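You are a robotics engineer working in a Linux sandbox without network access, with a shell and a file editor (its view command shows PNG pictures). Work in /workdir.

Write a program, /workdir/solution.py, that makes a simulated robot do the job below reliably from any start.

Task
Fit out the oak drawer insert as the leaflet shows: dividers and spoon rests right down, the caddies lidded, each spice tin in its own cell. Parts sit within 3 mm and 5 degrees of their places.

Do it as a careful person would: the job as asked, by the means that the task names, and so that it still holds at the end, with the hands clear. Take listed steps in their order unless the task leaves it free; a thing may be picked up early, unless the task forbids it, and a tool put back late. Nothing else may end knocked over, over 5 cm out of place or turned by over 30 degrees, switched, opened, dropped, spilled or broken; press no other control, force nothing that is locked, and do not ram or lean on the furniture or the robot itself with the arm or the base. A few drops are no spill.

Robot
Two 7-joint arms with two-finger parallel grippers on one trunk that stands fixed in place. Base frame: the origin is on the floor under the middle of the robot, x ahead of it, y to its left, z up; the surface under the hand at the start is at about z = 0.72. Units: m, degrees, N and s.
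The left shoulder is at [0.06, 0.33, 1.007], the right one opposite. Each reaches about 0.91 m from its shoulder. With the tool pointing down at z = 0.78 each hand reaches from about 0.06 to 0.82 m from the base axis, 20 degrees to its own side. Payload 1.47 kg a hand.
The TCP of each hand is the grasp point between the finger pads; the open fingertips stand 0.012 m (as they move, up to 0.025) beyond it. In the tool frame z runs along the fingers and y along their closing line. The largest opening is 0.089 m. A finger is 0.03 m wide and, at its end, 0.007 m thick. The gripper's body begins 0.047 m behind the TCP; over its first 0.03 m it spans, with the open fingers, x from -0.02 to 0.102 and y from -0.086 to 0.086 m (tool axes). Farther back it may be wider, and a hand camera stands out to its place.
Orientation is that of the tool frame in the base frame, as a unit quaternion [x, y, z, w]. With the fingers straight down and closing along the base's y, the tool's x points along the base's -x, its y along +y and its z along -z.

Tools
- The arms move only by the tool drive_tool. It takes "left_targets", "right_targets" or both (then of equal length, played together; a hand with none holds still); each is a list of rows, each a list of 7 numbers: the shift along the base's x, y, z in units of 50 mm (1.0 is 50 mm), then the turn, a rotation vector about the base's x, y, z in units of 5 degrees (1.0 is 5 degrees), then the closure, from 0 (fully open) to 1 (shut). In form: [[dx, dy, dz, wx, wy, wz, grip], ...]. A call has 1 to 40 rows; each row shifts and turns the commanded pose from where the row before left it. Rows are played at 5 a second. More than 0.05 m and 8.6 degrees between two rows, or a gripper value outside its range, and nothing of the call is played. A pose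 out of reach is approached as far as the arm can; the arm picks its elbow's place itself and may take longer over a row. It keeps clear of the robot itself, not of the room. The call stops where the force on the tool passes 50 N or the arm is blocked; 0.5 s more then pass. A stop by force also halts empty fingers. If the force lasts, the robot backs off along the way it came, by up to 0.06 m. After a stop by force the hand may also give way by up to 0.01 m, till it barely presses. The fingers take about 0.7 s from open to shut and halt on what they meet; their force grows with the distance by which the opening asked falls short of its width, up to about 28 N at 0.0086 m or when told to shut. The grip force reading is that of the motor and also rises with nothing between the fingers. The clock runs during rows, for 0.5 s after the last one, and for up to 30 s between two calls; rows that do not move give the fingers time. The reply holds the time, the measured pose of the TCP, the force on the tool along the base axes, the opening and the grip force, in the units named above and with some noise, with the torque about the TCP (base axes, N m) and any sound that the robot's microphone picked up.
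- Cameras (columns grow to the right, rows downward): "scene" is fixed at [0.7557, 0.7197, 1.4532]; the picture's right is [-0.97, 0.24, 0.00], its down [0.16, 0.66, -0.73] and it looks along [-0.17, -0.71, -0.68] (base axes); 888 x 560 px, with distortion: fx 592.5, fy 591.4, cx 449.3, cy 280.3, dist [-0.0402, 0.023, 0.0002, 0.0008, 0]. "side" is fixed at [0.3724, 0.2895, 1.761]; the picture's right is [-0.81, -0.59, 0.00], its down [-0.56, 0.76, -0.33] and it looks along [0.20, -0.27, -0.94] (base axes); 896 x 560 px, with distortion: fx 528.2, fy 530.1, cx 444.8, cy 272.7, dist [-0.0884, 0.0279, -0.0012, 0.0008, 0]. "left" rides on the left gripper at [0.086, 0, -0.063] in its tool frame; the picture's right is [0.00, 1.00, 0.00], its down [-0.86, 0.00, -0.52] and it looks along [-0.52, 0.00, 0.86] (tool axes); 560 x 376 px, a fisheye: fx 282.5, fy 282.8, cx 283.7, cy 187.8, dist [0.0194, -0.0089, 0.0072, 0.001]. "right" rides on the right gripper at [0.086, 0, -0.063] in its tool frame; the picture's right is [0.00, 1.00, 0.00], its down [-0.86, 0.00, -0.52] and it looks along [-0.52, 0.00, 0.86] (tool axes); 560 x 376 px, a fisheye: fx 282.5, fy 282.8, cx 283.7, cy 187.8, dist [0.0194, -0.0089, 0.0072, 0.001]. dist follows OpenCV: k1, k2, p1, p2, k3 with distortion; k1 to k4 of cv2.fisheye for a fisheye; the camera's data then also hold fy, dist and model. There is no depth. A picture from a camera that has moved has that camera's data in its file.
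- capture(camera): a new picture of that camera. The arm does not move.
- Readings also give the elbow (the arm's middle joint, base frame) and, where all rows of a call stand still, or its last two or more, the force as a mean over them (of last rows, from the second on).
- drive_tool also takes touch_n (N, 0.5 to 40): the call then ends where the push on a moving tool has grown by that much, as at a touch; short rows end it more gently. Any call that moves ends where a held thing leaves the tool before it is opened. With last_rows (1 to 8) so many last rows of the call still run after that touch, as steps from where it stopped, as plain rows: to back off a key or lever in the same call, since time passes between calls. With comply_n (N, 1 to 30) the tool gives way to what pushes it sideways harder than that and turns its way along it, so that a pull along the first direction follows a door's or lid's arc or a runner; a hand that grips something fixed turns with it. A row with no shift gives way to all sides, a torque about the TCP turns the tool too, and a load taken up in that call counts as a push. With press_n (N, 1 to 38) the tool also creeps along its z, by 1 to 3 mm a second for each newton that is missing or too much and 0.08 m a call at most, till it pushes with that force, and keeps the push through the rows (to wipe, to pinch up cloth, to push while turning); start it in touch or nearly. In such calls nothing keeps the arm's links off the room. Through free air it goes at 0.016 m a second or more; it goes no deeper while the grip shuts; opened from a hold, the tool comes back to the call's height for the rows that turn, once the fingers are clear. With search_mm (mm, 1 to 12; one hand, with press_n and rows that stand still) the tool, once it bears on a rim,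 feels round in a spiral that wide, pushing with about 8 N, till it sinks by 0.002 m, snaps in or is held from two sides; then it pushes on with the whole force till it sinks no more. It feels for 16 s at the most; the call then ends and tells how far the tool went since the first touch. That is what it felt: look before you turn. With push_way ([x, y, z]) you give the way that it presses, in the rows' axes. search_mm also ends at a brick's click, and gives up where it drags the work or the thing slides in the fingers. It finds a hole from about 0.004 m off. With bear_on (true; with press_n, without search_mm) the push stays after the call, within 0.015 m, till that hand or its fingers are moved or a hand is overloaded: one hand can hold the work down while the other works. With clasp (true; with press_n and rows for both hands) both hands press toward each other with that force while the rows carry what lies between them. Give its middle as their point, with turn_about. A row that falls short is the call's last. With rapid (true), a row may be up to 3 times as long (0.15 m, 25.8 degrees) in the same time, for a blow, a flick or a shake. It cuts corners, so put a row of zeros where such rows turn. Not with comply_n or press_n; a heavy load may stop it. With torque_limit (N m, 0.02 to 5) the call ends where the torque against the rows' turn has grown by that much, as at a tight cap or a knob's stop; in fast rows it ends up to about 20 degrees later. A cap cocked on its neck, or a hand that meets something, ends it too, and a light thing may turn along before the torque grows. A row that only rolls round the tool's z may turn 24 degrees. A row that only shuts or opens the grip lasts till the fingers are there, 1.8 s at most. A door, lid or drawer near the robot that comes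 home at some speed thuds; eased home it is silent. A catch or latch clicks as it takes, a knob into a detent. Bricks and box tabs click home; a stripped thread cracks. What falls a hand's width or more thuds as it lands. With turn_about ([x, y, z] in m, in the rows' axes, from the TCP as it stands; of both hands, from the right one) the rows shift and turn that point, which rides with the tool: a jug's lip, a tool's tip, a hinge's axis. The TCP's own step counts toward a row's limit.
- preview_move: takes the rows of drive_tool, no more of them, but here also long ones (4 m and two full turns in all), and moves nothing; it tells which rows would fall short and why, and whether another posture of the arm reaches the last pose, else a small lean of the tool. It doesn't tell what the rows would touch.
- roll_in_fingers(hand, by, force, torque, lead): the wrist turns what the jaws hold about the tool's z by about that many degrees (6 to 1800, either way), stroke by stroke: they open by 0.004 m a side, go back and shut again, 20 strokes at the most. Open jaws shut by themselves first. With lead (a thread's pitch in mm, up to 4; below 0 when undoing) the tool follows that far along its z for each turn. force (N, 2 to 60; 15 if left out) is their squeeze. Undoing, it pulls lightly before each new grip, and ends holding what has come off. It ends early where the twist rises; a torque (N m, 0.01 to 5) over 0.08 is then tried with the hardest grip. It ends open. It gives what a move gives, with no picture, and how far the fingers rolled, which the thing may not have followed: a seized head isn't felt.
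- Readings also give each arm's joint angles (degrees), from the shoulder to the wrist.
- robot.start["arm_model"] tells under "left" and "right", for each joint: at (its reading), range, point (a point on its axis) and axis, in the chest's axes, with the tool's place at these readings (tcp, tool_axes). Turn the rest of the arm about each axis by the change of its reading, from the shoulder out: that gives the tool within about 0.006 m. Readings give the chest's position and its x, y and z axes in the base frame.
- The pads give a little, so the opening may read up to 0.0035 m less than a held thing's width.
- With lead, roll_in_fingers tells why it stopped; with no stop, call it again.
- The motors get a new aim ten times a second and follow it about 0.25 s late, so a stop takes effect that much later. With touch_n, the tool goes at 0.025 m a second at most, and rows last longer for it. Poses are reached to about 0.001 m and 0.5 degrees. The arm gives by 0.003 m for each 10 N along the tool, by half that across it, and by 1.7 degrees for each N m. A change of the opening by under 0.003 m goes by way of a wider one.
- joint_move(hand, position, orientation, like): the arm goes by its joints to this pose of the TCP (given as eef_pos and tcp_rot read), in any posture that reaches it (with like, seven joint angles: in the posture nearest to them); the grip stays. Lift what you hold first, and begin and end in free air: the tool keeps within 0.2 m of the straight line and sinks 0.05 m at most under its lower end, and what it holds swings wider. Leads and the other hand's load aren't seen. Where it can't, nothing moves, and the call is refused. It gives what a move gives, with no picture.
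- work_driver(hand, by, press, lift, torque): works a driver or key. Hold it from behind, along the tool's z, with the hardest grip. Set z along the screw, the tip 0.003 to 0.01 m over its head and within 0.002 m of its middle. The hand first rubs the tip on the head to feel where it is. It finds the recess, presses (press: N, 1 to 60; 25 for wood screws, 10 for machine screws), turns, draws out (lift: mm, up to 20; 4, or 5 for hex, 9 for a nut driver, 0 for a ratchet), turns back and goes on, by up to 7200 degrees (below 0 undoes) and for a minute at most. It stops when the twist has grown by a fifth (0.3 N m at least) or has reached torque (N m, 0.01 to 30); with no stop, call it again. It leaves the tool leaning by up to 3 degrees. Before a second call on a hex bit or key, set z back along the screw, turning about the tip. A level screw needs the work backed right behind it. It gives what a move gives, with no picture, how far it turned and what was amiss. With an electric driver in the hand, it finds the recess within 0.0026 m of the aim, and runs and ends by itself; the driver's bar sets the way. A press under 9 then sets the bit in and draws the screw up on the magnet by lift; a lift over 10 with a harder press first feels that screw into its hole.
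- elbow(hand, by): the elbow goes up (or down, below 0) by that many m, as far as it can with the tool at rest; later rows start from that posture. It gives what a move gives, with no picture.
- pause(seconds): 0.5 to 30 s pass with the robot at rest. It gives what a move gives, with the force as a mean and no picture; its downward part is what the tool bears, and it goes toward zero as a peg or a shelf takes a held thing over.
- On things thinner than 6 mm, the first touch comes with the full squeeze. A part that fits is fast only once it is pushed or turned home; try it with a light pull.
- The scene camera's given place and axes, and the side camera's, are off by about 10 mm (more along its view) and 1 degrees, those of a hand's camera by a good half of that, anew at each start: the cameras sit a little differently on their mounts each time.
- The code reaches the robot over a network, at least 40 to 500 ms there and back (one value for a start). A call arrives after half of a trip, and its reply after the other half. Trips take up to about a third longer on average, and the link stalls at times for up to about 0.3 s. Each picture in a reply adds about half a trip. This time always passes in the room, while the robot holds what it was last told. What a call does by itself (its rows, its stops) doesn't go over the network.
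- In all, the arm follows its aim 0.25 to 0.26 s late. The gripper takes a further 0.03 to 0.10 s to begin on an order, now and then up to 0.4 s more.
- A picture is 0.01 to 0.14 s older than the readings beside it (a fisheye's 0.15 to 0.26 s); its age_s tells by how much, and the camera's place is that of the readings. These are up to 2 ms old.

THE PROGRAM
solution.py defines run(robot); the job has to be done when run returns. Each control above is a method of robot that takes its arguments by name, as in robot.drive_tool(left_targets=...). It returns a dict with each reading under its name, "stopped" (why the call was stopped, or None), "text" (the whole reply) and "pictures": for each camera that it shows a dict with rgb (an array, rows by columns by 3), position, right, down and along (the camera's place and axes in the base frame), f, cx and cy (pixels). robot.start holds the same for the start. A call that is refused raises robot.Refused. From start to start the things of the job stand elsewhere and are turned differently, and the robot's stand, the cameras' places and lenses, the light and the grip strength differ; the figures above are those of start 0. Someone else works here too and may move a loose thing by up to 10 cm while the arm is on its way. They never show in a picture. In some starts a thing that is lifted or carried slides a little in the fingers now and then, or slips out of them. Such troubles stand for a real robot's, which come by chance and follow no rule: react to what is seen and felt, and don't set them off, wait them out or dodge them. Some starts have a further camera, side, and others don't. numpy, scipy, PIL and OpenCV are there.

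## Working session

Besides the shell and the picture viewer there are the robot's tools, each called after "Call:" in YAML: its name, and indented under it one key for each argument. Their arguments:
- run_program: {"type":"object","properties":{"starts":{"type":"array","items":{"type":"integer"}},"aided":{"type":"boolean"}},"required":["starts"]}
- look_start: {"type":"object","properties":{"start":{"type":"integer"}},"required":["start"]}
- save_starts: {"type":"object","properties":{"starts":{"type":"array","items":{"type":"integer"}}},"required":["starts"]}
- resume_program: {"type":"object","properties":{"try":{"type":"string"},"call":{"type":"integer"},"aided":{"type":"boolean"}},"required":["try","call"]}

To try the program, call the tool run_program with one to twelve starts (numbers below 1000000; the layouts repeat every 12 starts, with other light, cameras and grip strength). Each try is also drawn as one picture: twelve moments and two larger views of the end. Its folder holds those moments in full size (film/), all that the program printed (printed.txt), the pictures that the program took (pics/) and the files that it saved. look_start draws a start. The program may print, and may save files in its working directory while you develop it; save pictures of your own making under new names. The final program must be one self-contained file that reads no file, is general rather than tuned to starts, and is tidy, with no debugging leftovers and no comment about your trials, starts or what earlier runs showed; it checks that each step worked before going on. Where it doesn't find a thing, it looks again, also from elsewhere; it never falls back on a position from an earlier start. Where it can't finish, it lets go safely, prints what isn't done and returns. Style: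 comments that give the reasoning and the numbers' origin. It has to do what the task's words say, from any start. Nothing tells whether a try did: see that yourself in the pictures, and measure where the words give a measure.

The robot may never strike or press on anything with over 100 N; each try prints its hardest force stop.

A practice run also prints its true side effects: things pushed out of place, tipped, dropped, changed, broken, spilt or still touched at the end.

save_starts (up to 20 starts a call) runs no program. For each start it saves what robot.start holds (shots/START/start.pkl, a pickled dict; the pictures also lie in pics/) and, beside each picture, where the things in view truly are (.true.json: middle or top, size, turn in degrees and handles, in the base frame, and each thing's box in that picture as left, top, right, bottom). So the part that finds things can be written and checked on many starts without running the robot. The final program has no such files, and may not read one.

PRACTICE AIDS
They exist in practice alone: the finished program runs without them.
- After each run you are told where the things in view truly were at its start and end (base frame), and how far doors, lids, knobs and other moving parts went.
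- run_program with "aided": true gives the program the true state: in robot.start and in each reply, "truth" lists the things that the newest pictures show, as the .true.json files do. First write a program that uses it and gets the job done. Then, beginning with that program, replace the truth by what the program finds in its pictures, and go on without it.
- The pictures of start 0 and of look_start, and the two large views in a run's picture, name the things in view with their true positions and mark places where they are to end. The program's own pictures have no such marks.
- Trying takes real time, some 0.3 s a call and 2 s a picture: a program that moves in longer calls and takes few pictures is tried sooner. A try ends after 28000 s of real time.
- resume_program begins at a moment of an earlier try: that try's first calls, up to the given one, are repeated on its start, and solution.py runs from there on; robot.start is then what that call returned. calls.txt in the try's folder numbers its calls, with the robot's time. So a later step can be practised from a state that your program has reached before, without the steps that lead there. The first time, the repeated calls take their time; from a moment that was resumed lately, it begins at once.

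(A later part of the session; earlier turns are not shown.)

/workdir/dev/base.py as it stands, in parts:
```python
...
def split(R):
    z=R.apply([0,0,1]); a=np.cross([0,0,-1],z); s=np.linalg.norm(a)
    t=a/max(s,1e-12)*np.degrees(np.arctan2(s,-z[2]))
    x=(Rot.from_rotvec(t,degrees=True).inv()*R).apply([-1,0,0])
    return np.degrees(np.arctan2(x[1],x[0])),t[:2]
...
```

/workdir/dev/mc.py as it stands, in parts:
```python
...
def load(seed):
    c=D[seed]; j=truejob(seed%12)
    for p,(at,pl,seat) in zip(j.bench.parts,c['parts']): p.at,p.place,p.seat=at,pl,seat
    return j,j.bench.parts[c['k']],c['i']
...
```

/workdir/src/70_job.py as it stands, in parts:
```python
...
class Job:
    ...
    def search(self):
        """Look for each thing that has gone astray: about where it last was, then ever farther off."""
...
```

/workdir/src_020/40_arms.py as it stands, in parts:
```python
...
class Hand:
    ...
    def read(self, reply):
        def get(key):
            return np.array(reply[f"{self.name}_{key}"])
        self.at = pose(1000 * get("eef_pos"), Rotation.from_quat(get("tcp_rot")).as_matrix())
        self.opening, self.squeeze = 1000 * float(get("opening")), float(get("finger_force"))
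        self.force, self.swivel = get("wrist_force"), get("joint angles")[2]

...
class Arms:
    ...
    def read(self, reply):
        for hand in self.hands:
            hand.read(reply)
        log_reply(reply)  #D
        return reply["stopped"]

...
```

```bash
cd /workdir; cat src/30_vision.py; cat keeppics; df -h /workdir | tail -1
```

```text
# ================================================================ seeing

def ramp(value, zero, one):
    """A soft threshold, from 0 to 1."""
    return np.clip((value - zero) / (one - zero), 0, 1)


def likeness(rgb):
    """How much each white-balanced colour looks like each stuff, from 0 to 1 (last axis).

    Hue hardly changes with the light: red 4, walnut 19, oak 31, yellow 43, green 121 degrees.
    Oak and yellow both drift up a few degrees with brightness, and so does their border.
    """
    hsv = cv2.cvtColor(rgb.reshape(1, -1, 3), cv2.COLOR_RGB2HSV).reshape(rgb.shape)
    hue, saturation, value = (hsv[..., 0] + 60) % 360 - 60, hsv[..., 1], hsv[..., 2]
    tinted = ramp(saturation, 0.14, 0.3)
    murky = ramp(value, 22, 10)                 # too dark to have a hue
    brown = tinted * ramp(hue, -15, -3)
    pale = ramp(hue, 22.5, 26)
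    golden = ramp(hue - 0.025 * value, 32, 35)
    red = brown * ramp(hue, 13, 9) * ramp(value, 50, 75)
    grey = np.maximum(1 - tinted, murky)
    return np.stack([grey, brown * pale * (1 - golden),
                     np.maximum((brown * (1 - pale) - red) * ramp(value, 160, 125), murky), red,
                     ramp(saturation, 0.1, 0.22) * ramp(hue, 70, 95) * ramp(hue, 180, 155),
                     tinted * ramp(hue - 0.025 * value, 28, 33) * ramp(hue, 65, 55) * ramp(value, 45, 70),
                     np.maximum(grey * ramp(value, 135, 95), ramp(value, 50, 35)), np.maximum(grey, 0.6), grey], -1)


def grain(rgb):
    """The change from pixel to pixel that is no edge: some 2 grey levels of noise, and 3 percent of shading."""
    return 2.5 + 0.03 * np.linalg.norm(rgb, axis=-1)


def gradient_products(rgb):
    """The products of a picture's slopes along its columns and rows, summed over the colours."""
    dx, dy = (cv2.Sobel(rgb, cv2.CV_32F, *order, scale=1 / 8) for order in ((1, 0), (0, 1)))
    return (dx * dx).sum(2), (dy * dy).sum(2), (dx * dy).sum(2)


def camera_pose(picture):
    axes = np.array([picture[key] for key in ("right", "down", "along")]).T
    return pose(1000 * np.array(picture["position"]), Rotation.from_matrix(axes).as_matrix())


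class View:
    """One picture of a hand's fisheye camera. Its mount is the hand's, which calibrate() refines."""

    def __init__(self, picture, hand):
        self.given, self.hand = camera_pose(picture), hand
        self.focal = np.array([picture["f"], picture["fy"]])
        self.centre = np.array([picture["cx"], picture["cy"]])
        self.bend = [*np.array(picture["dist"])[::-1], 1]
        self.fingers = Thing(Shape(finger_solids(hand.opening, margin=1.5)), hand.at)
        rgb = cv2.GaussianBlur(np.asarray(picture["rgb"], np.float32), (0, 0), 0.6)
        # The table top and the fingers are grey: they give the white balance.
        some = rgb[::4, ::4].reshape(-1, 3)
        greys = some[(np.ptp(some, axis=1) < 0.22 * some.max(1)) & (np.abs(some.max(1) - 105) < 65)]
        if len(greys) > 300:
            hand.white = np.median(greys / greys.mean(1, keepdims=True), 0)
        self.rgb = rgb / np.float32(hand.white)
        self.to_known = np.full(rgb.shape[:2], 99, np.float32)

    def knowing(self, scene):
        """The same view, with each pixel's distance from the edges that known things account for.
        Their creases and outlines are where the depth, taken at every other pixel, has a kink."""
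        size, view = self.rgb.shape[1::-1], copy.copy(self)
        pixels = np.dstack(np.meshgrid(*(np.arange(0.5, n, 2) for n in size)))
        depth, _ = cast(scene, self.frame[:3, 3], self.rays(pixels).reshape(-1, 3))
        depth = np.minimum(depth, 999).reshape(pixels.shape[:2])
        smooth = np.uint8(np.abs(cv2.Laplacian(depth, -1)) < depth / 300)
        view.to_known = cv2.distanceTransform(cv2.resize(smooth, size, interpolation=cv2.INTER_NEAREST), cv2.DIST_L2, 3)
        return view

    def novelty(self, pixels):
        """0 on an edge of a known thing, and 1 from two pixels off."""
        return ramp(cv2.remap(self.to_known, np.float32(pixels), None, cv2.INTER_LINEAR), 0, 2)

    def outlines(self, stuff):
        """For each pixel, how clearly an unexplained edge of some stuff passes within a pixel of it.
        Only the crest of a sharp step counts, which leaves out shading and soft shadows."""
        xx, yy, xy = gradient_products(self.rgb)
        steepness, normal = np.sqrt(xx + yy), 0.5 * np.arctan2(2 * xy, xx - yy)
        pixels = np.dstack(np.meshgrid(*map(np.arange, normal.shape[::-1])))
        across = np.dstack([np.cos(normal), np.sin(normal)])
        beside = [cv2.remap(steepness, np.float32(pixels + s * across), None, cv2.INTER_LINEAR)
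                  for s in (-1, 1, -2.5, 2.5)]
        crest = ((steepness - np.minimum(*beside[2:])) * (steepness >= np.maximum(*beside[:2]))
                 * ramp(self.to_known, 0.5, 2.5))
        near_stuff = cv2.dilate(cv2.blur(likeness(self.rgb)[..., stuff], (3, 3)), np.ones((7, 7)))
        return cv2.dilate(np.float32(ramp(crest / grain(self.rgb), 0.3, 1.2) * near_stuff), np.ones((3, 3)))

    @property
    def frame(self):
        return self.given @ self.hand.mount_error

    def project(self, points):
        """The pixels of points, by OpenCV's fisheye model."""
        local = apply(inverse(self.frame), points)
        off_axis = np.hypot(local[..., 0], local[..., 1]) + 1e-9
        theta = np.arctan2(off_axis, local[..., 2])
        scale = theta * np.polyval(self.bend, theta ** 2) / off_axis
        return local[..., :2] * scale[..., None] * self.focal + self.centre

    def rays(self, pixels):
        """The lines of sight through pixels, in base axes."""
        flat = (pixels - self.centre) / self.focal
        theta = bent = np.linalg.norm(flat, axis=-1, keepdims=True)
        for _ in range(4):
            theta = bent / np.polyval(self.bend, theta ** 2)
        return np.concatenate([unit(flat) * np.sin(theta), np.cos(theta)], -1) @ self.frame[:3, :3].T

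    def covers(self, pixels):
        """Inside the picture and inside the lens's image circle, which cuts off the corners."""
        return (((pixels > 5) & (pixels < np.array(self.rgb.shape[1::-1]) - 6)).all(-1)
                & (np.linalg.norm((pixels - self.centre) / self.focal, axis=-1) < 1.08))

    def colours(self, pixels):
        return cv2.remap(self.rgb, np.float32(pixels), None, cv2.INTER_LINEAR, borderMode=cv2.BORDER_REPLICATE)


class Edges:
    """Where a thing's edges should show in a view, and where the picture has such edges near by.

    offsets and quality hold, for each visible edge point, the picture's steps along the edge's
    normal (pixels) and how well the colours on their two sides agree with the model.
    """

    def __init__(self, view, thing, scene, reach):
        self.view = view
        self.predict(thing, [thing, view.fingers] + [t for t in scene if t is not thing and t.at is not None])
        if len(self.points):
            self.weight *= 0.2 + 0.8 * view.novelty(self.pixels[None])[0]
            self.measure(int(np.clip(max(reach, 1.3) * np.median(np.linalg.norm(self.gain, axis=1)), 3, 60)))

    def predict(self, thing, scene):
        """Pick the edge points that nothing hides, and work out what stuff should show on their two sides."""
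        view, shape, rotation = self.view, thing.shape, thing.at[:3, :3]
        eye = view.frame[:3, 3]
        points = apply(thing.at, shape.points)
        facing = np.einsum("nfk,nk->nf", shape.normals @ rotation.T, unit(eye - points))
        # A face seen at under 3 degrees blurs its two edges into one.
        sharp = (facing > 0).any(1) & ~((facing > 0) & (facing < 0.05)).any(1)
        shown = np.where(shape.smooth, facing.prod(1) < 0, sharp) & view.covers(view.project(points))
        if not thing.held:              # its foot is lost in its own shadow
            shown &= points[:, 2] > points[:, 2].min() + 0.5
        points, tangents, own = points[shown], shape.tangents[shown] @ rotation.T, shape.edge_stuff[shown]
        pixels = view.project(points)
        motion = (view.project(points[:, None] + 0.01 * np.eye(3)) - pixels[:, None]) / 0.01
        along = np.einsum("nk,nkp->np", tangents, motion)
        across = unit(along[:, ::-1] * [1, -1])
        probes = pixels + np.array([-1.5, 0, 1.5])[:, None, None] * across
        depth, stuff = (a.reshape(3, -1) for a in cast(scene, eye, view.rays(probes.reshape(-1, 2))))
        behind = np.linalg.norm(points - eye, axis=1) - depth
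        hidden = (behind[::2] > 6).any(0) & ~shape.smooth[shown] | (behind[1] > np.where(shape.smooth[shown], 4, 0.7))
        keep = (~hidden & (stuff[::2] == own).any(0)
                & (np.linalg.norm(along, axis=1) > 0.2 * np.linalg.norm(motion, axis=(1, 2))))
        self.points, self.pixels, self.across, self.own = points[keep], pixels[keep], across[keep], own[keep]
        self.sides = stuff[::2, keep]
        self.gain = np.einsum("nkp,np->nk", motion[keep], self.across)     # pixels per mm
        scale = np.linalg.norm(self.gain, axis=1)
        # Bevels and the calibration leave 0.5 mm of doubt, which close up is more than a pixel.
        self.slack = np.hypot(0.8, 0.5 * scale)
        # Edges within one stuff show by shading alone, and far ones run together: both count for less.
        self.weight = (shape.weights[shown][keep] * np.where(self.sides[0] != self.sides[1], 1.0, 0.4)
                       * np.minimum(scale / 1.2, 1) ** 2)

    def measure(self, reach):
        """Find the steps in colour within reach pixels of each point, to a fraction of a pixel."""
        steps = np.arange(-reach - 2, reach + 2.1, 0.5)
        line = self.pixels[:, None] + steps[:, None] * self.across[:, None]
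        along = self.across[:, None, ::-1] * [1, -1]
        rgb = sum(self.view.colours(line + s * along) for s in (-1, 0, 1)) / 3
        change = np.linalg.norm(rgb[:, 2:] - rgb[:, :-2], axis=2)
        before, peak, after = change[:, 2:-4], change[:, 3:-3], change[:, 4:-2]
        self.offsets = steps[4:-4] + 0.25 * (before - after) / np.minimum(before + after - 2 * peak, -1e-6)
        self.quality = ramp(peak / grain(rgb[:, 4:-4]), 0.5, 2.0) * ((peak >= before) & (peak > after))
        looks, rows = likeness(rgb), np.arange(len(rgb))
        for stuff, part in zip(self.sides, (slice(None, -8), slice(8, None))):
            # Something that isn't modelled may lie behind the thing: only its own colour is a must.
            doubt = np.where(stuff == self.own, 0.0, 0.35)[:, None]
            self.quality *= doubt + (1 - doubt) * looks[rows, part, stuff]
        self.offsets[self.quality == 0] = 1e3

    def motion(self, pivot):
        """Pixels along each normal for a shift (mm) and a turn about the pivot (degrees)."""
        return np.hstack([self.gain, np.radians(np.cross(self.points - pivot, self.gain))])

    def match(self, expected, blur):
        """For each point the best step near where it is expected, and how good that is."""
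        merit = self.quality * np.exp(-0.5 * ((self.offsets - expected[:, None]) / (blur * self.slack[:, None])) ** 2)
        best = np.arange(len(merit)), merit.argmax(1)
        return self.offsets[best], merit[best]


def edges_of(thing, views, scene, reach):
    """A thing's edges, give or take reach mm, in each view that shows enough of them."""
    return [e for e in (Edges(view, thing, scene, reach) for view in views) if len(e.points) >= 8]


def align(edges, motions, doubt, offset, blurs):
    """The step that brings model edges onto picture edges: least squares, with outliers weighted
    down ever more tightly. doubt (one sigma) holds offset + step near zero where nothing shows."""
    step, prior = np.zeros(len(doubt)), np.diag(np.asarray(doubt, float) ** -2)
    for blur in blurs:
        matrix, vector = prior.copy(), -prior @ offset
        for e, motion in zip(edges, motions):
            found, merit = e.match(motion @ step, blur)
            weighted = motion.T * (merit * e.weight / max(blur, 1) / e.slack ** 2)
            matrix += weighted @ motion
            vector += weighted @ found
        step = np.linalg.solve(matrix, vector)
    return step


def coarse_step(edges, motions, limits):
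    """The best step on a grid within +-limits, for the up to three freedoms with a limit."""
    steps = 14 if np.count_nonzero(limits) > 1 else 60
    grid = np.float32(list(itertools.product(*(np.linspace(-m, m, steps + 1) if m else [0] for m in limits))))
    score = np.zeros(len(grid))
    for e, motion in zip(edges, motions):
        rows = np.arange(0, len(motion), 1 + len(motion) * len(edges) // 700)
        slack = max(1.0, np.median(np.abs(motion) @ limits) / steps)       # half a grid cell, in pixels
        quality = ndimage.gaussian_filter1d(
            ndimage.maximum_filter1d(e.quality[rows], int(2 * slack) + 1), slack) * e.weight[rows, None]
        column = np.rint(2 * grid @ np.float32(motion[rows].T) + quality.shape[1] // 2).astype(int)
        column = np.clip(column + 1, 0, quality.shape[1] + 1)
        score += np.pad(quality, ((0, 0), (1, 1)))[np.arange(len(rows)), column].sum(1)
    return grid[score.argmax()].astype(float)


def support(thing, views, scene):
    """The share of the thing's visible edges that the pictures bear out, and how many there are."""
    edges = edges_of(thing, views, scene, 0)
    total = sum(e.weight.sum() for e in edges)
    return sum(e.match(np.zeros(len(e.points)), 1.3)[1] @ e.weight for e in edges) / (total + 5), total


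def fit(thing, views, scene, doubt, search=None, axes=np.eye(3)):
    """Move a thing's pose onto its edges in the views, and return its support there.

    doubt and search give shifts and turns along the columns of axes: how uncertain the present
    pose is, and how far to try on a grid as well. Parallel edges make for false fits, so one from
    the grid has to be clearly better than the one near by.
    """
    basis, start, results = np.kron(np.eye(2), axes), thing.at, []

    def look(reach):
        edges = edges_of(thing, views, scene, reach)
        return edges, [e.motion(thing.middle) @ basis for e in edges]

    for wide in (False, True) if search else (False,):
        thing.at, moved = start, np.zeros(6)
        if wide:
            levers = np.cross((thing.corners - thing.middle)[:, None], (axes * np.radians(search[3:])).T)
            reach = np.linalg.norm(search[:3]) + np.linalg.norm(levers, axis=2).max()
            thing.at = nudged(thing.at, basis @ coarse_step(*look(reach), np.array(search)), thing.middle)
        for reach, blurs in ((3, (3, 2, 1.5, 1)), (0, (1.5, 1, 0.8, 0.8))):
            step = align(*look(reach), doubt, moved, blurs)
            thing.at, moved = nudged(thing.at, basis @ step, thing.middle), moved + step
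        results.append((support(thing, views, scene)[0], thing.at))
    score, thing.at = results[-1] if results[-1][0] > results[0][0] + 0.08 else results[0]
    return score


def gape(at, views, scene):
    """How clearly the top of a caddy at a pose shows as open (up to 1) or as closed (down to -1).

    Edges don't tell: it is a cube, and the joints on its sides pass for a rim. But just inside the
    true rim it is 2.4 to 9 times darker than on it, where shading makes for 1.5 times at most.
    """
    points = apply(at, [np.vstack([spots(x, np.arange(-16, 17, 4), 58) @ turn(0, 0, yaw) for yaw in range(0, 360, 90)])
                        for x in (26.5, 19)])
    votes = []
    for view in views:
        sight, pixels = points - view.frame[:3, 3], view.project(points)
        depth, _ = cast([view.fingers] + scene, view.frame[:3, 3], unit(sight).reshape(-1, 3))
        rgb = view.colours(pixels)
        shown = (((depth.reshape(2, -1) > np.linalg.norm(sight, axis=2)) & view.covers(pixels)).all(0)
                 & (unit(sight[0]) @ at[:3, 2] < -0.2) & (np.linalg.norm(pixels[0] - pixels[1], axis=1) > 4)
                 & (likeness(rgb)[0, :, WALNUT] > 0.5))
        rim, inside = rgb[:, shown].mean(2) + 5
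        votes += list(2 * ramp(rim / inside, 1.3, 2.3) - 1)
    return sum(votes) / (len(votes) + 10)


def calibrate(insert, views, scene, hands):
    """Fit the insert's pose, height included, together with each camera's error on its mount
    (some 5 mm and 0.6 degrees). Views with the hand turned and tilted tell the two apart."""
    doubt = [10, 10, 10, 0.001, 0.001, 10] + [5, 5, 10, 0.6, 0.6, 0.6] * len(hands)
    moved = np.zeros(len(doubt))
    for reach, blurs in ((12, (8, 8, 6, 6, 4, 4)), (6, (4, 3, 3, 2, 2)), (3, (2, 1.5, 1, 1)), (0, (1, 0.8, 0.8))):
        edges, motions = edges_of(insert, views, scene, reach), []
        for e in edges:
            frame = e.view.frame
            own = -e.motion(frame[:3, 3]) @ np.kron(np.eye(2), frame[:3, :3])
            motions.append(np.hstack([e.motion(insert.middle)] + [own * (e.view.hand is h) for h in hands]))
        step = align(edges, motions, doubt, moved, blurs)
        moved += step
        insert.at = nudged(insert.at, step[:6], insert.middle)
        for hand, change in zip(hands, step[6:].reshape(-1, 6)):
            hand.mount_error = hand.mount_error @ pose(change[:3], turn(*change[3:]))
    return support(insert, views, scene)[0]


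PITCH, LAYER, BEARINGS = 2.5, 5.0, 12   # plan views: mm to a pixel, mm between them, edge directions


def plan_edges(views, outlines, grid, height, scene):
    """Edges of one stuff on a level plane, as a mean over views: those that truly lie at that
    height fall on one another, all others are smeared by parallax. Each is a vector at twice its
    normal's bearing, of length 1 where it is clear, so that crossing edges and grain cancel out."""
    points = np.dstack([grid, np.full(grid.shape[:2], height)])
    total, count = np.zeros(grid.shape, np.float32), np.full(grid.shape[:2], 0.5, np.float32)
    for view, outline in zip(views, outlines):
        sight = points[::3, ::3] - view.frame[:3, 3]
        clear = (-unit(sight)[..., 2] > 0.55) & view.covers(view.project(points[::3, ::3]))
        depth, _ = cast([view.fingers] + scene, view.frame[:3, 3], unit(sight[clear]))
        clear[clear] = depth > np.linalg.norm(sight[clear], axis=1) + 3
        if not clear.any():
            continue
        window = ndimage.find_objects(clear.astype(int))[0]
        patch = tuple(slice(3 * s.start, 3 * s.stop) for s in window)
        pixels = np.float32(view.project(points[patch]))
        clear = np.kron(clear[window], np.ones((3, 3), np.float32))[:len(pixels), :pixels.shape[1]]
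        xx, yy, xy = gradient_products(view.colours(pixels))
        strength = clear * cv2.remap(outline, pixels, None, cv2.INTER_LINEAR)
        total[patch] += np.dstack([xx - yy, 2 * xy]) * (strength / (xx + yy + 1))[..., None]
        count[patch] += clear * view.novelty(pixels)
    return cv2.GaussianBlur(total / count[..., None], (0, 0), 0.7)


def edges_from_above(kind, lie):
    """A pose with the part turned by lie, centred, and its lowest point at 0; and up to 70 points of
    the edges that show from above and run about level, with their bearings and stuffs. Each stuff
    gets an equal share: among oak things a lid's small walnut knob tells more than its board."""
    shape = kind.shape
    at = pose([*-(lie @ shape.middle)[:2], -(shape.points @ lie[2]).min()], lie)
    points, tangents, rising = apply(at, shape.points), shape.tangents @ lie.T, shape.normals @ lie[2]
    sky = 1e5 * UP
    depth, _ = cast([Thing(shape, at)], sky, unit(points - sky))
    shown = (np.where(shape.smooth, rising.prod(1) < 1e-9, rising.max(1) > 0.1)
             & (np.abs(tangents[:, 2]) < 0.75) & (depth > np.linalg.norm(points - sky, axis=1) - 5))
    shuffled = np.random.default_rng(0).permutation(np.flatnonzero(shown))
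    some = np.hstack([shuffled[shape.edge_stuff[shuffled] == stuff][:70 // len(kind.stuffs)] for stuff in kind.stuffs])
    return at, points[some], bearing(tangents[some]), shape.edge_stuff[some]


def proposals(kind, lies, level, rises, views, area, scene):
    """Likely poses of a part, best first. Each lie is tried at every yaw, at every place in the
    area, and on a level as well as up to rises layers above it."""
    models = [model for model in (edges_from_above(kind, lie) for lie in lies) if len(model[1]) >= 10]
    every = np.vstack([model[1] for model in models])
    radius = np.linalg.norm(every[:, :2], axis=1).max()
    margin = int(radius / PITCH) + 2
    columns, rows = (np.diff(area, axis=0)[0] / PITCH).astype(int)
    grid = area[0] + PITCH * np.stack(np.meshgrid(*(np.arange(-margin, n + margin) for n in (columns, rows))), -1)
    layers = {int(k) + rise for k in np.rint(every[:, 2] / LAYER) for rise in range(rises + 1)}
    doubled, evidence, found = 2 * np.pi * np.arange(BEARINGS) / BEARINGS, {}, []
    for stuff in kind.stuffs:
        outlines = [view.outlines(stuff) for view in views]
        evidence[stuff] = np.zeros((BEARINGS, max(layers) + 1, *grid.shape[:2]), np.int16)
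        # Scaled by 200, a sum over 70 points still fits 16 bits. The sign turns normals into tangents.
        for k in layers:
            seen = plan_edges(views, outlines, grid, level + LAYER * k, scene)
            evidence[stuff][:, k] = -200 * np.einsum("rcv,vb->brc", seen, [np.cos(doubled), np.sin(doubled)])
    for at, points, bearings, stuffs in models:
        # A step of the yaw moves the far end by 6 mm.
        for yaw in spread(0, kind.period if abs(at[2, 2]) > 0.999 else 360, min(10, 340 / radius)):
            cells = np.rint(points @ turn(0, 0, yaw).T / (PITCH, PITCH, LAYER)).astype(int) + (margin, margin, 0)
            score = np.zeros((rises + 1, rows, columns), np.int16)
            sectors = np.rint((bearings + yaw) * BEARINGS / 180).astype(int) % BEARINGS
            for (x, y, z), sector, stuff in zip(cells, sectors, stuffs):
                score += evidence[stuff][sector, z:z + rises + 1, y:y + rows, x:x + columns]
            for _ in range(3):
                z, y, x = np.unravel_index(score.argmax(), score.shape)
                place = (*(area[0] + PITCH * np.array([x, y])), level + LAYER * z)
                found.append((score[z, y, x] / (len(cells) + 10), pose(place, turn(0, 0, yaw)) @ at))
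                score[:, max(0, y - 6):y + 7, max(0, x - 6):x + 7] = -9999
    log("proposals", kind.name, len(found) // 3)  #D
    return [at for _, at in sorted(found, key=lambda proposal: -proposal[0])]
#!/bin/bash
# keep the pictures of tries, which are pruned from runs/ later
for r in /workdir/runs/$1*; do mkdir -p /workdir/dev/keep/$(basename $r); cp -rl $r/pics /workdir/dev/keep/$(basename $r)/ 2>/dev/null || cp -r $r/pics /workdir/dev/keep/$(basename $r)/; done
/dev/vda        252G  8.1G   74G  10% /
```

```bash
cd /workdir; cat > dev/pp.py <<'E'
import sys,json,glob,os
for run in sys.argv[1:]:
    print('==',run, open(f'/workdir/runs/{run}/printed.txt').read().replace('\n',' | '))
    fs=sorted(glob.glob(f'/workdir/runs/{run}/pics/*.json'),key=lambda f:int(os.path.basename(f).split('_')[0]))
    out=[]
    for f in fs:
        d=json.load(open(f)); 
        if 'position' in d: out.append('%s(%d %d %d)'%(os.path.basename(f)[:-5].replace('_left','l').replace('_right','r'),*[1000*x for x in d['position']]))
    print(' '.join(out[45:]))
E
python3 dev/pp.py 021_start98 021_start101 021_start102; ls runs/021_start98/pics | wc -l
```

```text
== 021_start98 Mishap: the fingers didn't get the lid | All parts are in their places. | 
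219l(554 6 989) 222l(642 100 953) 227l(700 243 878) 239l(616 -128 906) 242r(489 -343 1006) 252l(614 -129 917) 259l(702 289 877) 268l(627 -60 907) 272r(502 -275 1010) 281l(627 -60 918) 286r(626 -171 951) 290r(535 -79 989) 295r(627 9 952) 299r(446 12 952) 305l(445 -168 951) 311l(544 260 880) 320l(722 73 911) 324r(596 -138 1014) 336l(718 75 917) 343l(608 358 878) 353l(654 85 913) 356r(527 -129 1013) 367l(653 86 917) 376l(685 338 878) 386l(583 99 913) 389r(457 -116 1015) 399l(584 100 915) 407r(477 191 951) 413l(474 10 952) 416l(660 12 955) 419l(568 102 990) 422l(658 192 951) 429r(785 -281 871) 439r(700 -106 918) 450r(700 -108 904) 455r(696 -276 882) 464r(609 -74 936) 477r(607 -74 916) 482r(689 -216 952) 485r(598 -125 989) 488r(687 -36 951) 491r(508 -34 951) 498l(506 -215 950) 505r(841 -271 901) 515r(665 -101 927) 524r(667 -104 938) 529r(758 -445 894) 540r(594 -547 952) 544r(775 -549 951) 547r(682 -456 991) 550r(775 -368 951) 554r(595 -366 951) 559r(792 -584 893) 569r(664 -173 937) 579r(665 -170 928) 583r(692 -215 953) 586r(598 -125 988) 589r(688 -35 953) 592r(511 -34 951) 598l(507 -215 952) 606r(501 -318 881) 615r(622 -72 957) 630r(621 -73 916) 636r(685 -235 907) 646r(599 -120 958) 658r(596 -122 916) 662r(619 -203 952) 665r(530 -114 991) 669r(621 -24 952) 672r(440 -21 951) 678l(439 -203 953) 685r(659 -361 881) 694r(552 -40 958) 710r(549 -36 917) 714r(602 -220 907) 724r(526 -84 939) 737r(527 -86 916) 740r(552 -192 952) 743r(552 -10 951) 747r(462 -102 989) 750r(372 -10 951) 755l(372 -193 953)
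== 021_start101 Mishap: the fingers didn't get the lid | All parts are in their places. | 
214l(547 2 991) 217l(641 93 951) 222l(701 246 878) 232l(619 -130 908) 235r(504 -352 1008) 248l(618 -131 917) 255l(703 288 878) 263l(625 -63 908) 267r(511 -286 1009) 276l(626 -61 904) 279r(509 -279 1007) 299l(628 -63 916) 305r(627 -177 952) 309r(535 -87 989) 313r(630 5 952) 318r(446 6 952) 324l(444 -175 952) 330l(592 376 881) 339l(711 77 907) 342r(597 -142 1013) 355l(713 77 918) 362l(719 379 881) 372l(647 83 903) 376r(532 -139 1007) 384l(645 86 916) 393l(830 338 903) 402l(552 95 925) 405r(461 -128 1009) 415l(552 97 939) 422r(471 185 952) 428l(468 5 953) 432l(653 6 952) 435l(560 95 991) 438l(650 186 953) 444r(772 -313 881) 454r(691 -106 930) 466r(690 -106 916) 471r(744 -369 880) 481r(607 -77 938) 492r(608 -78 913) 497r(693 -222 950) 501r(602 -128 989) 504r(691 -39 954) 507r(512 -40 952) 513l(510 -219 952) 520r(842 -264 900) 529r(669 -105 931) 538r(670 -104 938) 543r(835 -383 893) 556r(674 -484 953) 560r(851 -305 952) 563r(764 -393 992) 567r(671 -301 951) 572r(813 -279 891) 583r(669 -171 940) 593r(669 -173 929) 596r(694 -221 952) 599r(602 -130 990) 602r(692 -38 953) 605r(511 -41 951) 611l(512 -221 953) 618r(475 -355 884) 628r(620 -74 958) 648r(623 -74 917) 652r(676 -239 908) 661r(602 -125 960) 673r(601 -123 916) 676r(625 -211 951) 679r(533 -122 989) 682r(624 -29 953) 685r(441 -30 951) 691l(438 -212 953) 698r(628 -393 880) 708r(555 -66 944) 717r(554 -66 917) 721r(547 -221 893) 733r(530 -92 943) 745r(529 -94 916) 749r(555 -202 951) 752r(465 -112 989) 755r(557 -20 951) 758r(373 -20 952) 763l(374 -201 954)
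== 021_start102 Mishap: the caddy has left the fingers | Mishap: the fingers didn't get the lid | Mishap: the lid has left the fingers | All parts are in their places. | 
207l(680 -76 953) 210l(682 102 951) 215l(676 248 901) 225l(669 -103 927) 228r(634 -342 1008) 242l(667 -103 936) 250l(702 289 877) 260l(682 -32 907) 263r(623 -273 1007) 275l(683 -31 917) 281r(693 -167 952) 285r(689 15 951) 289r(601 -76 990) 292r(513 15 952) 299l(510 -167 952) 304l(558 290 877) 314l(732 125 911) 317r(673 -113 1012) 328l(734 122 917) 334l(647 333 877) 344l(666 116 911) 347r(608 -124 1011) 361l(665 115 916) 368l(778 439 879) 378l(596 109 912) 381r(535 -131 1012) 390l(598 108 917) 397r(490 198 950) 403l(488 16 951) 406l(671 15 952) 409l(579 106 990) 413l(670 194 953) 419r(768 -265 894) 431r(603 -352 951) 436r(785 -350 951) 439r(695 -261 990) 442r(784 -170 951) 445r(602 -167 953) 450r(757 -225 895) 459r(744 -57 941) 474r(744 -58 930) 478r(689 -270 880) 487r(666 -50 936) 496r(667 -49 917) 499r(765 -191 952) 502r(673 -101 990) 506r(583 -10 952) 512l(583 -194 950) 515l(766 -9 954) 522r(851 -247 899) 533r(697 -350 952) 537r(789 -259 989) 540r(698 -167 953) 545r(807 -246 903) 554r(744 -56 923) 563r(745 -57 930) 567r(839 -394 901) 580r(599 -252 952) 584r(780 -252 951) 587r(780 -72 953) 590r(689 -161 989) 593r(599 -71 952) 598r(799 -242 901) 608r(753 -125 941) 616r(753 -125 929) 619r(762 -189 951) 622r(674 -99 991) 625r(584 -10 951) 630l(583 -189 953) 633l(766 -11 951) 641r(506 -208 879) 649r(679 -43 959) 657r(682 -43 915) 663r(660 -237 882) 672r(672 -95 959) 681r(672 -97 916) 685r(694 -199 952) 688r(606 -110 990) 691r(696 -18 953) 694r(514 -17 952) 701l(515 -200 953) 707r(677 -356 880) 716r(618 -73 943) 725r(617 -73 916) 731r(581 -215 878) 739r(593 -86 943) 750r(594 -83 917) 753r(625 -208 951) 756r(538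 -117 991) 759r(627 -27 952) 762r(446 -25 951) 769l(446 -210 953)
254
```

```bash
cd /workdir; cat > dev/mont.py <<'E'
import sys,cv2,numpy as np
ims=[]
for a in sys.argv[1:]:
    run,n=a.split(':'); im=cv2.imread(f'/workdir/runs/{run}/pics/{n}.png'); cv2.putText(im,a,(5,20),0,.6,(0,255,255),2); ims.append(im)
while len(ims)%3: ims.append(0*ims[0])
cv2.imwrite('/workdir/dev/mont.png',np.vstack([np.hstack(ims[i:i+3]) for i in range(0,len(ims),3)]))
E
python3 dev/mont.py 021_start98:529_right 021_start98:547_right 021_start98:559_right 021_start101:543_right 021_start101:563_right 021_start101:572_right 021_start102:567_right 021_start102:590_right 021_start102:598_right
```

```text
(no output)
```

View /workdir/dev/mont.png

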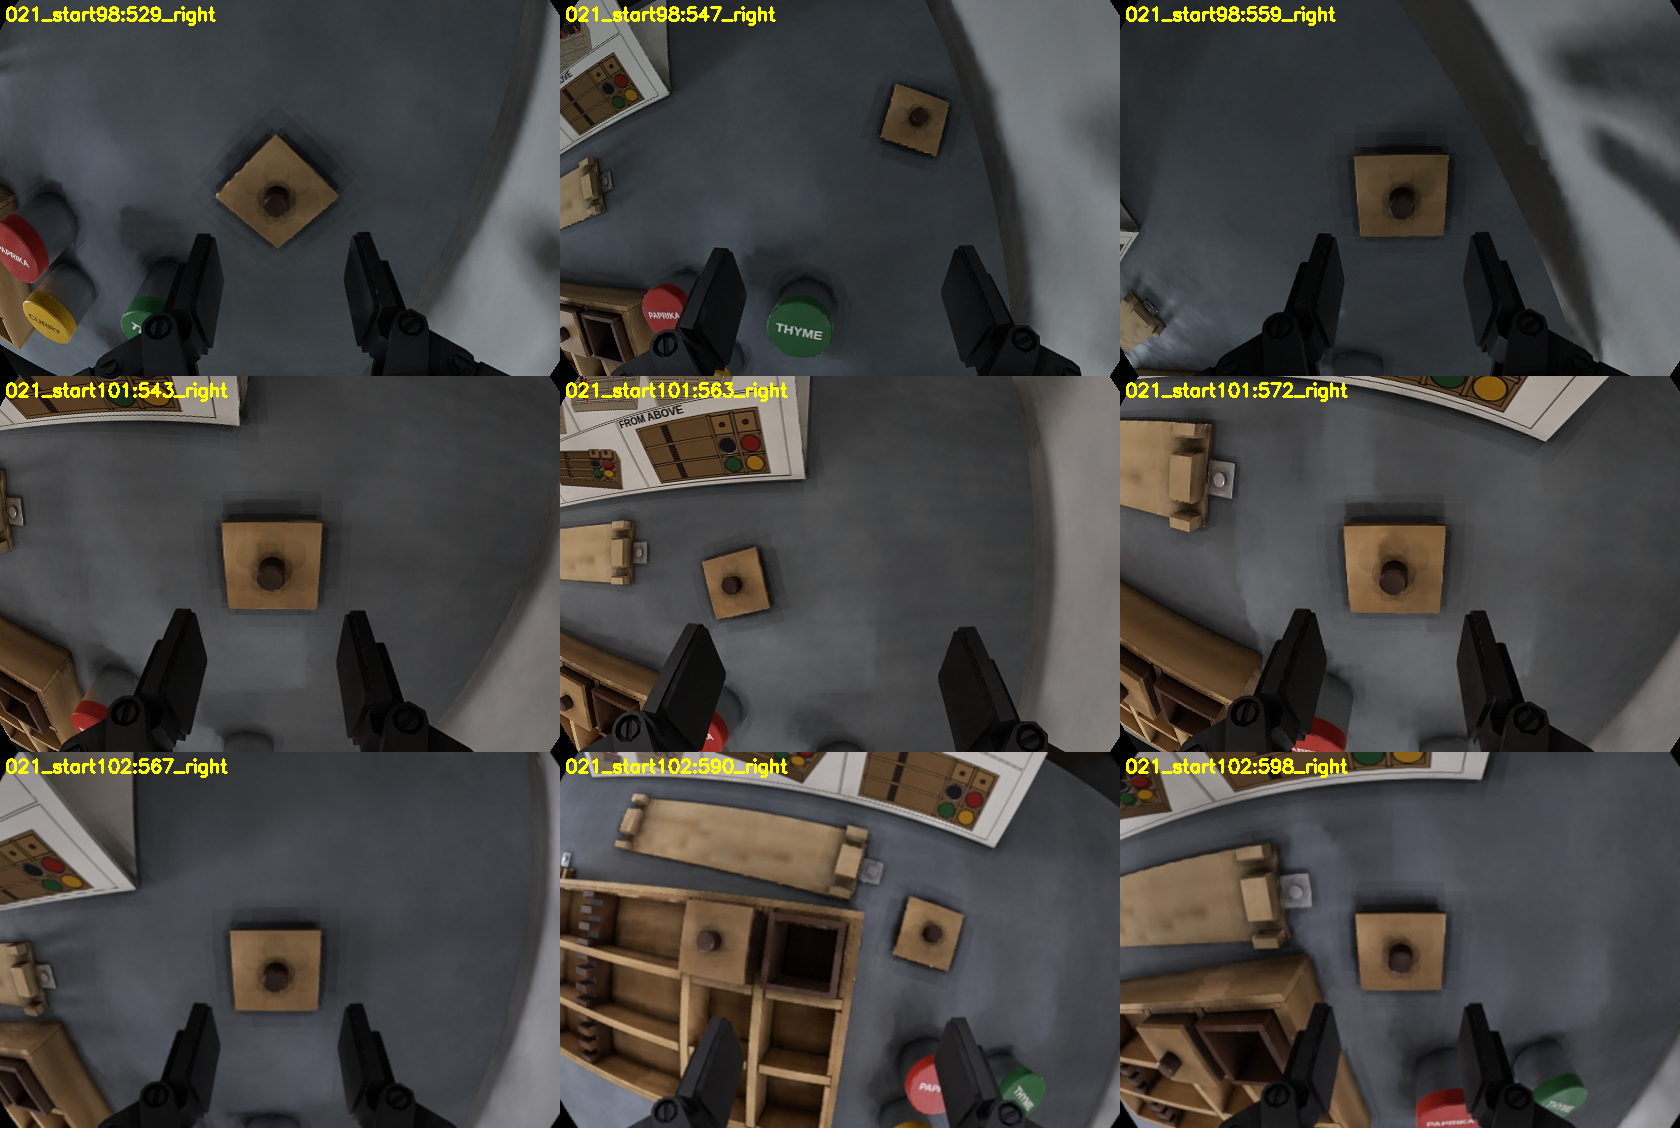

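```bash
cd /workdir; cat > dev/q7.py <<'E'
import sys,re,glob,collections,numpy as np
A=collections.defaultdict(list)
for pat in sys.argv[1:]:
  for f in glob.glob(f'/workdir/runs/{pat}*/log.txt'):
    step=''
    for l in open(f):
        m=re.search(r'==== (step|inspect) (\d+)',l)
        if m: step=m.group(1)
        m=re.search(r'accept (.*?) \[ *([\d.]+) +([\d.]+) *\] \[(.*)\]',l)
        if m and float(m.group(2))<5:
            k=m.group(1).split()[-1] if 'divider' not in m.group(1) else m.group(1)
            A[k,step].append([float(m.group(2)),float(m.group(3)),*np.array(m.group(4).split(),float)])
for k,v in sorted(A.items()):
    v=np.array(v); print(k,len(v),'dist pct50/90/99',np.percentile(v[:,0],[50,90,99]).round(1),'ang',np.percentile(v[:,1],[50,90,99]).round(1),'mean',v[:,2:].mean(0).round(2),'sd',v[:,2:].std(0).round(2))
E
python3 dev/q7.py 019 020; ls runs | cut -c1-3 | uniq -c; grep -h -A14 "lowered" runs/020_start80/log.txt | grep -v truth | sed -n 150,215p | cut -c1-230
```

```text
('caddy', 'inspect') 44 dist pct50/90/99 [1.1 1.7 2.1] ang [0.3 0.5 0.6] mean [-0.62  0.29  0.05] sd [0.63 0.73 0.17]
('caddy', 'step') 44 dist pct50/90/99 [0.8 1.6 1.9] ang [0.1 0.4 0.5] mean [-0.42  0.3   0.  ] sd [0.51 0.68 0.  ]
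('cross divider', 'inspect') 46 dist pct50/90/99 [0.7 1.2 1.4] ang [0.2 0.4 0.7] mean [ 0.21  0.08 -0.13] sd [0.59 0.41 0.35]
('cross divider', 'step') 47 dist pct50/90/99 [0.5 0.8 1.2] ang [0.  0.2 0.2] mean [0.19 0.12 0.  ] sd [0.41 0.3  0.  ]
('lid', 'inspect') 136 dist pct50/90/99 [1.1 1.6 2.3] ang [0.5 0.9 1.2] mean [0.5  0.08 0.04] sd [0.61 0.82 0.22]
('lid', 'step') 47 dist pct50/90/99 [0.8 1.5 2.7] ang [0.2 0.6 0.8] mean [0.43 0.35 0.01] sd [0.57 0.82 0.09]
('long divider', 'inspect') 48 dist pct50/90/99 [0.6 0.9 1. ] ang [0.2 0.5 0.5] mean [ 0.14  0.07 -0.04] sd [0.44 0.4  0.17]
('long divider', 'step') 48 dist pct50/90/99 [0.5 0.7 0.9] ang [0.1 0.2 0.2] mean [0.04 0.03 0.  ] sd [0.37 0.34 0.  ]
('rest', 'inspect') 66 dist pct50/90/99 [0.9 1.2 1.7] ang [0.6 1.  1.4] mean [ 0.45  0.17 -0.15] sd [0.73 0.49 0.21]
('rest', 'step') 67 dist pct50/90/99 [0.7 1.1 1.5] ang [0.2 0.4 0.6] mean [0.38 0.11 0.  ] sd [0.58 0.37 0.  ]
('tin', 'inspect') 134 dist pct50/90/99 [1.1 1.8 3.1] ang [0.8 1.4 2.1] mean [-0.54  1.01  0.25] sd [0.76 0.82 0.34]
('tin', 'step') 90 dist pct50/90/99 [0.8 1.5 3.4] ang [0. 0. 1.] mean [-0.31  0.08  0.  ] sd [0.84 0.64 0.04]
      1 002
      1 003
      2 005
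      8 006
     12 007
      3 008
      4 009
      6 010
      1 011
      2 012
      4 013
      8 014
     12 015
      8 016
     12 017
     12 018
     12 019
     12 020
     12 021
--
1066.7 c599 cpu293 lowered 0.75 [0.18, 0.84, 0.72, 0.01, 0.04, -0.03] [array([ 0.3, -0.4,  1.6])]
1068.5 c600 cpu293   > l [400.0, 399.5, 969.9] o88.9/0 F[-1, 0, -1] j[-1, 64, -11, 316] r [650.8, -171.5, 826.2] o20.7/0 F[1, 0, 1] j[-12, 41, 18, -252]  
1069.7 c601 cpu293   > l [400.0, 399.5, 969.9] o88.9/0 F[0, 0, 0] j[-1, 64, -11, 316] r [649.6, -171.6, 855.2] o20.7/0 F[0, 1, 0] j[-13, 45, 18, -257]  
1072.0 c602 cpu293   > l [400.0, 399.5, 969.9] o88.9/0 F[0, -1, 0] j[-1, 64, -11, 316] r [650.5, -172.4, 855.8] o88.2/0 F[0, 0, 0] j[-13, 45, 18, -257]  
1072.9 c603 cpu293   > l [400.0, 399.5, 969.9] o88.9/0 F[-1, 1, 0] j[-1, 64, -11, 316] r [650.5, -172.4, 855.8] o88.2/0 F[1, -1, 0] j[-13, 45, 18, -257]  
1072.9 c604 cpu293 measure lid 0.63 [-0.04, 0.42, -0.0, 0.0, 0.0, -0.24]
1072.9 c604 cpu293 accept lid [0.43 0.24] [ 0.4  0.1 -0. ]
1072.9 c604 cpu293 ==== inspect 6
1074.8 c605 cpu294   > l [400.1, 399.5, 969.9] o88.9/0 F[2, 1, 0] j[-1, 64, -11, 316] r [678.0, -175.0, 891.0] o88.2/0 F[0, 0, 0] j[-13, 58, 35, -262]  
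1075.6 c606 cpu294   > l [400.0, 399.5, 969.9] o88.9/0 F[1, 1, 0] j[-1, 64, -11, 316] r [678.2, -175.1, 891.5] o88.2/0 F[-1, 0, 0] j[-13, 58, 35, -264]  
1078.4 c608 cpu294   > l [400.1, 399.4, 969.9] o88.9/0 F[0, 0, 0] j[-1, 64, -11, 316] r [617.6, -148.4, 892.3] o88.2/0 F[0, 0, 0] j[-10, 8, 4, -280]  
1079.2 c609 cpu294   > l [400.0, 399.5, 970.0] o88.9/0 F[0, 1, 1] j[-1, 64, -11, 316] r [617.7, -148.0, 892.0] o88.2/0 F[0, 0, 0] j[-10, 9, 4, -280]  
1081.7 c611 cpu294   > l [399.9, 399.5, 969.9] o88.9/0 F[0, 0, 0] j[-1, 64, -11, 316] r [678.4, -103.1, 893.1] o88.8/0 F[0, 0, 0] j[-7, 68, -9, -226]  
--
1142.0 c644 cpu300 lowered -0.15 [0.62, 1.04, -0.24, 0.11, 0.07, 0.05] [array([0.1, 0.8, 0.5])]
1143.6 c645 cpu300   > l [399.8, 399.3, 969.8] o88.9/0 F[0, 1, 0] j[-1, 64, -12, 316] r [591.1, -99.1, 801.7] o61.2/0 F[1, -1, 1] j[11, 47, 19, -272]  
1145.4 c646 cpu300   > l [399.8, 399.4, 969.7] o88.9/0 F[0, 0, 0] j[-1, 64, -12, 316] r [590.7, -98.8, 853.8] o61.2/0 F[0, -1, 0] j[12, 54, 18, -274]  
1147.0 c647 cpu300   > l [399.8, 399.3, 969.8] o88.9/0 F[0, 0, 0] j[-1, 64, -11, 316] r [590.7, -98.7, 854.2] o88.6/0 F[-1, 2, 0] j[12, 54, 18, -274]  
1147.9 c648 cpu300   > l [399.8, 399.3, 969.8] o88.9/0 F[0, 0, 0] j[-1, 64, -11, 316] r [590.7, -98.7, 854.2] o88.6/0 F[0, 0, 0] j[12, 54, 18, -274]  
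1147.9 c649 cpu300 measure pepper tin 0.61 [0.86, 0.52, 0.0, -0.0, -0.0, 0.02]
1147.9 c649 cpu300 accept pepper tin [1.01 0.  ] [-0.6  0.8 -0. ]
1147.9 c649 cpu300 ==== step 12 paprika tin
1147.9 c649 cpu300 accept paprika tin [99.5   0.04] [ 94.6  28.6 -11.5]
1147.9 c649 cpu307 plan paprika tin 9.4 56 {'right': (array([30., -0., -0.]), array([-8., -2., 71.]))}
1156.7 c650 cpu307   > l [399.8, 399.4, 969.8] o88.9/0 F[0, -1, -1] j[-1, 64, -12, 316] r [599.8, -267.9, 865.0] o88.6/0 F[0, 1, 1] j[11, 52, -20, -330]  
1158.2 c651 cpu307   > l [399.8, 399.3, 969.8] o88.9/0 F[0, 1, 0] j[-1, 64, -11, 316] r [598.1, -269.8, 845.6] o88.6/0 F[0, 0, 0] j[11, 49, -20, -328]  
1159.1 c652 cpu307   > l [399.8, 399.3, 969.8] o88.9/0 F[0, -1, 0] j[-1, 64, -11, 316] r [598.1, -269.6, 845.5] o88.6/0 F[1, 0, 0] j[11, 49, -20, -328]  
1159.1 c653 cpu307 confirm paprika tin 0.7 [0.24, 0.05, 0.08, -0.0, 0.0, -0.12]
--
1194.3 c675 cpu307 lowered 0.85 [0.58, 0.68, 0.76, 0.0, 0.14, -0.12] [array([-0.6, -0.6,  0.6])]
1195.9 c676 cpu307   > l [399.8, 399.4, 969.8] o88.9/0 F[-1, 0, 1] j[-1, 64, -11, 316] r [578.3, -170.3, 803.0] o60.5/0 F[0, 0, -1] j[12, 42, -3, -302]  
1197.8 c677 cpu307   > l [399.8, 399.3, 969.7] o88.9/0 F[0, 0, 0] j[-1, 64, -11, 316] r [578.1, -171.5, 853.9] o60.5/0 F[-1, 0, 0] j[13, 49, -4, -303]  
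1199.6 c678 cpu307   > l [399.8, 399.3, 969.8] o88.9/0 F[0, -1, 0] j[-1, 64, -11, 316] r [578.1, -171.3, 853.9] o89.0/0 F[0, 0, 0] j[13, 49, -4, -304]  
1200.5 c679 cpu307   > l [399.8, 399.3, 969.8] o88.9/0 F[-1, 0, -1] j[-1, 64, -11, 316] r [578.1, -171.3, 853.9] o89.0/0 F[1, -1, -1] j[13, 49, -4, -304]  
1200.5 c680 cpu307 measure paprika tin 0.44 [0.33, 0.97, 0.0, 0.0, -0.0, -0.07]
1200.5 c680 cpu307 accept paprika tin [1.02 0.  ] [-1.   0.2  0. ]
1200.5 c680 cpu307 ==== inspect 7
1203.4 c681 cpu307   > l [399.8, 399.4, 969.7] o88.9/0 F[-1, 1, 0] j[-1, 64, -11, 316] r [616.1, -159.9, 893.5] o89.0/0 F[0, 1, 0] j[2, 60, 61, -285]  
1204.2 c682 cpu307   > l [399.8, 399.3, 969.8] o88.9/0 F[0, 0, 0] j[-1, 64, -11, 316] r [616.6, -160.8, 893.4] o89.0/0 F[0, 0, 0] j[2, 60, 61, -285]  
1207.7 c684 cpu307   > l [399.9, 399.3, 969.7] o88.9/0 F[0, -1, 0] j[-1, 64, -12, 316] r [549.4, -143.2, 892.7] o89.0/0 F[1, 0, 0] j[5, 6, 26, -308]  
1208.5 c685 cpu307   > l [399.8, 399.3, 969.8] o88.9/0 F[0, 0, 0] j[-1, 64, -11, 316] r [549.6, -143.0, 892.4] o89.0/0 F[0, 1, 0] j[5, 6, 26, -307]  
1211.3 c687 cpu307   > l [399.6, 399.3, 969.8] o88.9/0 F[0, 0, 0] j[-1, 64, -11, 316] r [616.4, -106.2, 892.9] o89.0/0 F[0, 0, 1] j[14, 64, -18, -280]  
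--
1276.8 c725 cpu313 lowered 0.31 [0.19, -0.08, 0.29, -0.02, 0.04, -0.16] [array([ 0.4, -0.4,  1.1])]
1278.4 c726 cpu313   > l [399.9, 399.6, 970.0] o88.9/0 F[0, 0, 0] j[-1, 64, -11, 318] r [522.7, -92.9, 803.1] o61.0/0 F[1, 0, 0] j[15, 41, 24, -279]  
1280.3 c727 cpu313   > l [399.9, 399.6, 969.9] o88.9/0 F[-1, 1, 0] j[-1, 64, -11, 318] r [523.1, -92.9, 853.3] o61.0/0 F[-1, 0, 0] j[16, 48, 22, -285]  
1282.1 c728 cpu313   > l [399.9, 399.6, 969.9] o88.9/0 F[0, 1, 0] j[-1, 64, -11, 318] r [523.0, -92.9, 853.0] o88.8/0 F[0, 0, 0] j[16, 48, 22, -285]  
1283.0 c729 cpu313   > l [399.9, 399.6, 969.9] o88.9/0 F[0, 0, 0] j[-1, 64, -11, 318] r [523.0, -92.9, 853.0] o88.8/0 F[1, 0, 0] j[16, 48, 22, -285]  
1283.0 c730 cpu314 measure thyme tin 0.44 [0.31, -0.33, 0.0, 0.0, -0.0, -0.06]
1283.0 c730 cpu314 accept thyme tin [0.45 0.  ] [ 0.3  0.3 -0. ]
1283.0 c730 cpu314 ==== step 14 curry tin
1283.0 c730 cpu314 accept curry tin [123.81   0.05] [123.1   7.3 -11.5]
1283.0 c730 cpu319 plan curry tin 8.7 56 {'right': (array([42., -0.,  0.]), array([ 0.,  0., 71.]))}
1289.4 c731 cpu319   > l [399.9, 399.6, 969.9] o88.9/0 F[0, -1, 0] j[-1, 64, -11, 318] r [522.1, -93.2, 863.5] o88.8/0 F[0, 0, 0] j[16, 50, 22, -288]  
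1291.0 c732 cpu319   > l [399.8, 399.7, 969.9] o88.9/0 F[1, 0, 0] j[-1, 64, -11, 316] r [513.3, -283.8, 865.2] o88.8/0 F[0, 0, 1] j[11, 46, -36, -325]  
1292.0 c733 cpu319   > l [399.9, 399.6, 969.9] o88.9/0 F[0, 0, 0] j[-1, 64, -11, 316] r [511.7, -285.1, 829.4] o88.8/0 F[0, 0, 0] j[11, 41, -34, -328]  
1292.9 c734 cpu319   > l [399.9, 399.7, 969.9] o88.9/0 F[1, 0, 0] j[-1, 64, -11, 316] r [511.5, -285.1, 829.6] o88.8/0 F[0, 0, -1] j[11, 41, -34, -328]  
--
1377.7 c786 cpu328 lowered 0.74 [0.47, 0.7, 0.48, 0.33, 0.19, 0.1] [array([0.6, 0.7, 0.4])]
1379.3 c787 cpu328   > l [399.9, 399.6, 969.9] o88.9/0 F[-1, 0, 0] j[-1, 64, -11, 319] r [515.7, -161.3, 804.0] o60.7/0 F[0, 0, 0] j[20, 39, -12, -309]  
1381.0 c788 cpu328   > l [399.9, 399.6, 969.9] o88.9/0 F[0, 0, 0] j[-1, 64, -11, 319] r [516.0, -160.8, 853.4] o60.7/0 F[0, -1, 0] j[21, 46, -15, -313]  
1382.8 c789 cpu328   > l [399.9, 399.6, 969.9] o88.9/0 F[-1, 0, 0] j[-1, 64, -11, 319] r [515.9, -160.9, 853.4] o89.0/0 F[0, 0, 0] j[21, 46, -15, -313]  
1383.7 c790 cpu328   > l [399.9, 399.6, 969.9] o88.9/0 F[0, 0, 0] j[-1, 64, -11, 319] r [515.9, -160.9, 853.4] o89.0/0 F[-1, 0, 0] j[21, 46, -15, -313]  
1383.7 c791 cpu328 measure curry tin 0.66 [0.37, 0.24, 0.0, 0.0, 0.0, -0.03]
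1383.7 c791 cpu328 accept curry tin [0.44 0.  ] [-0.3  0.4  0. ]
```

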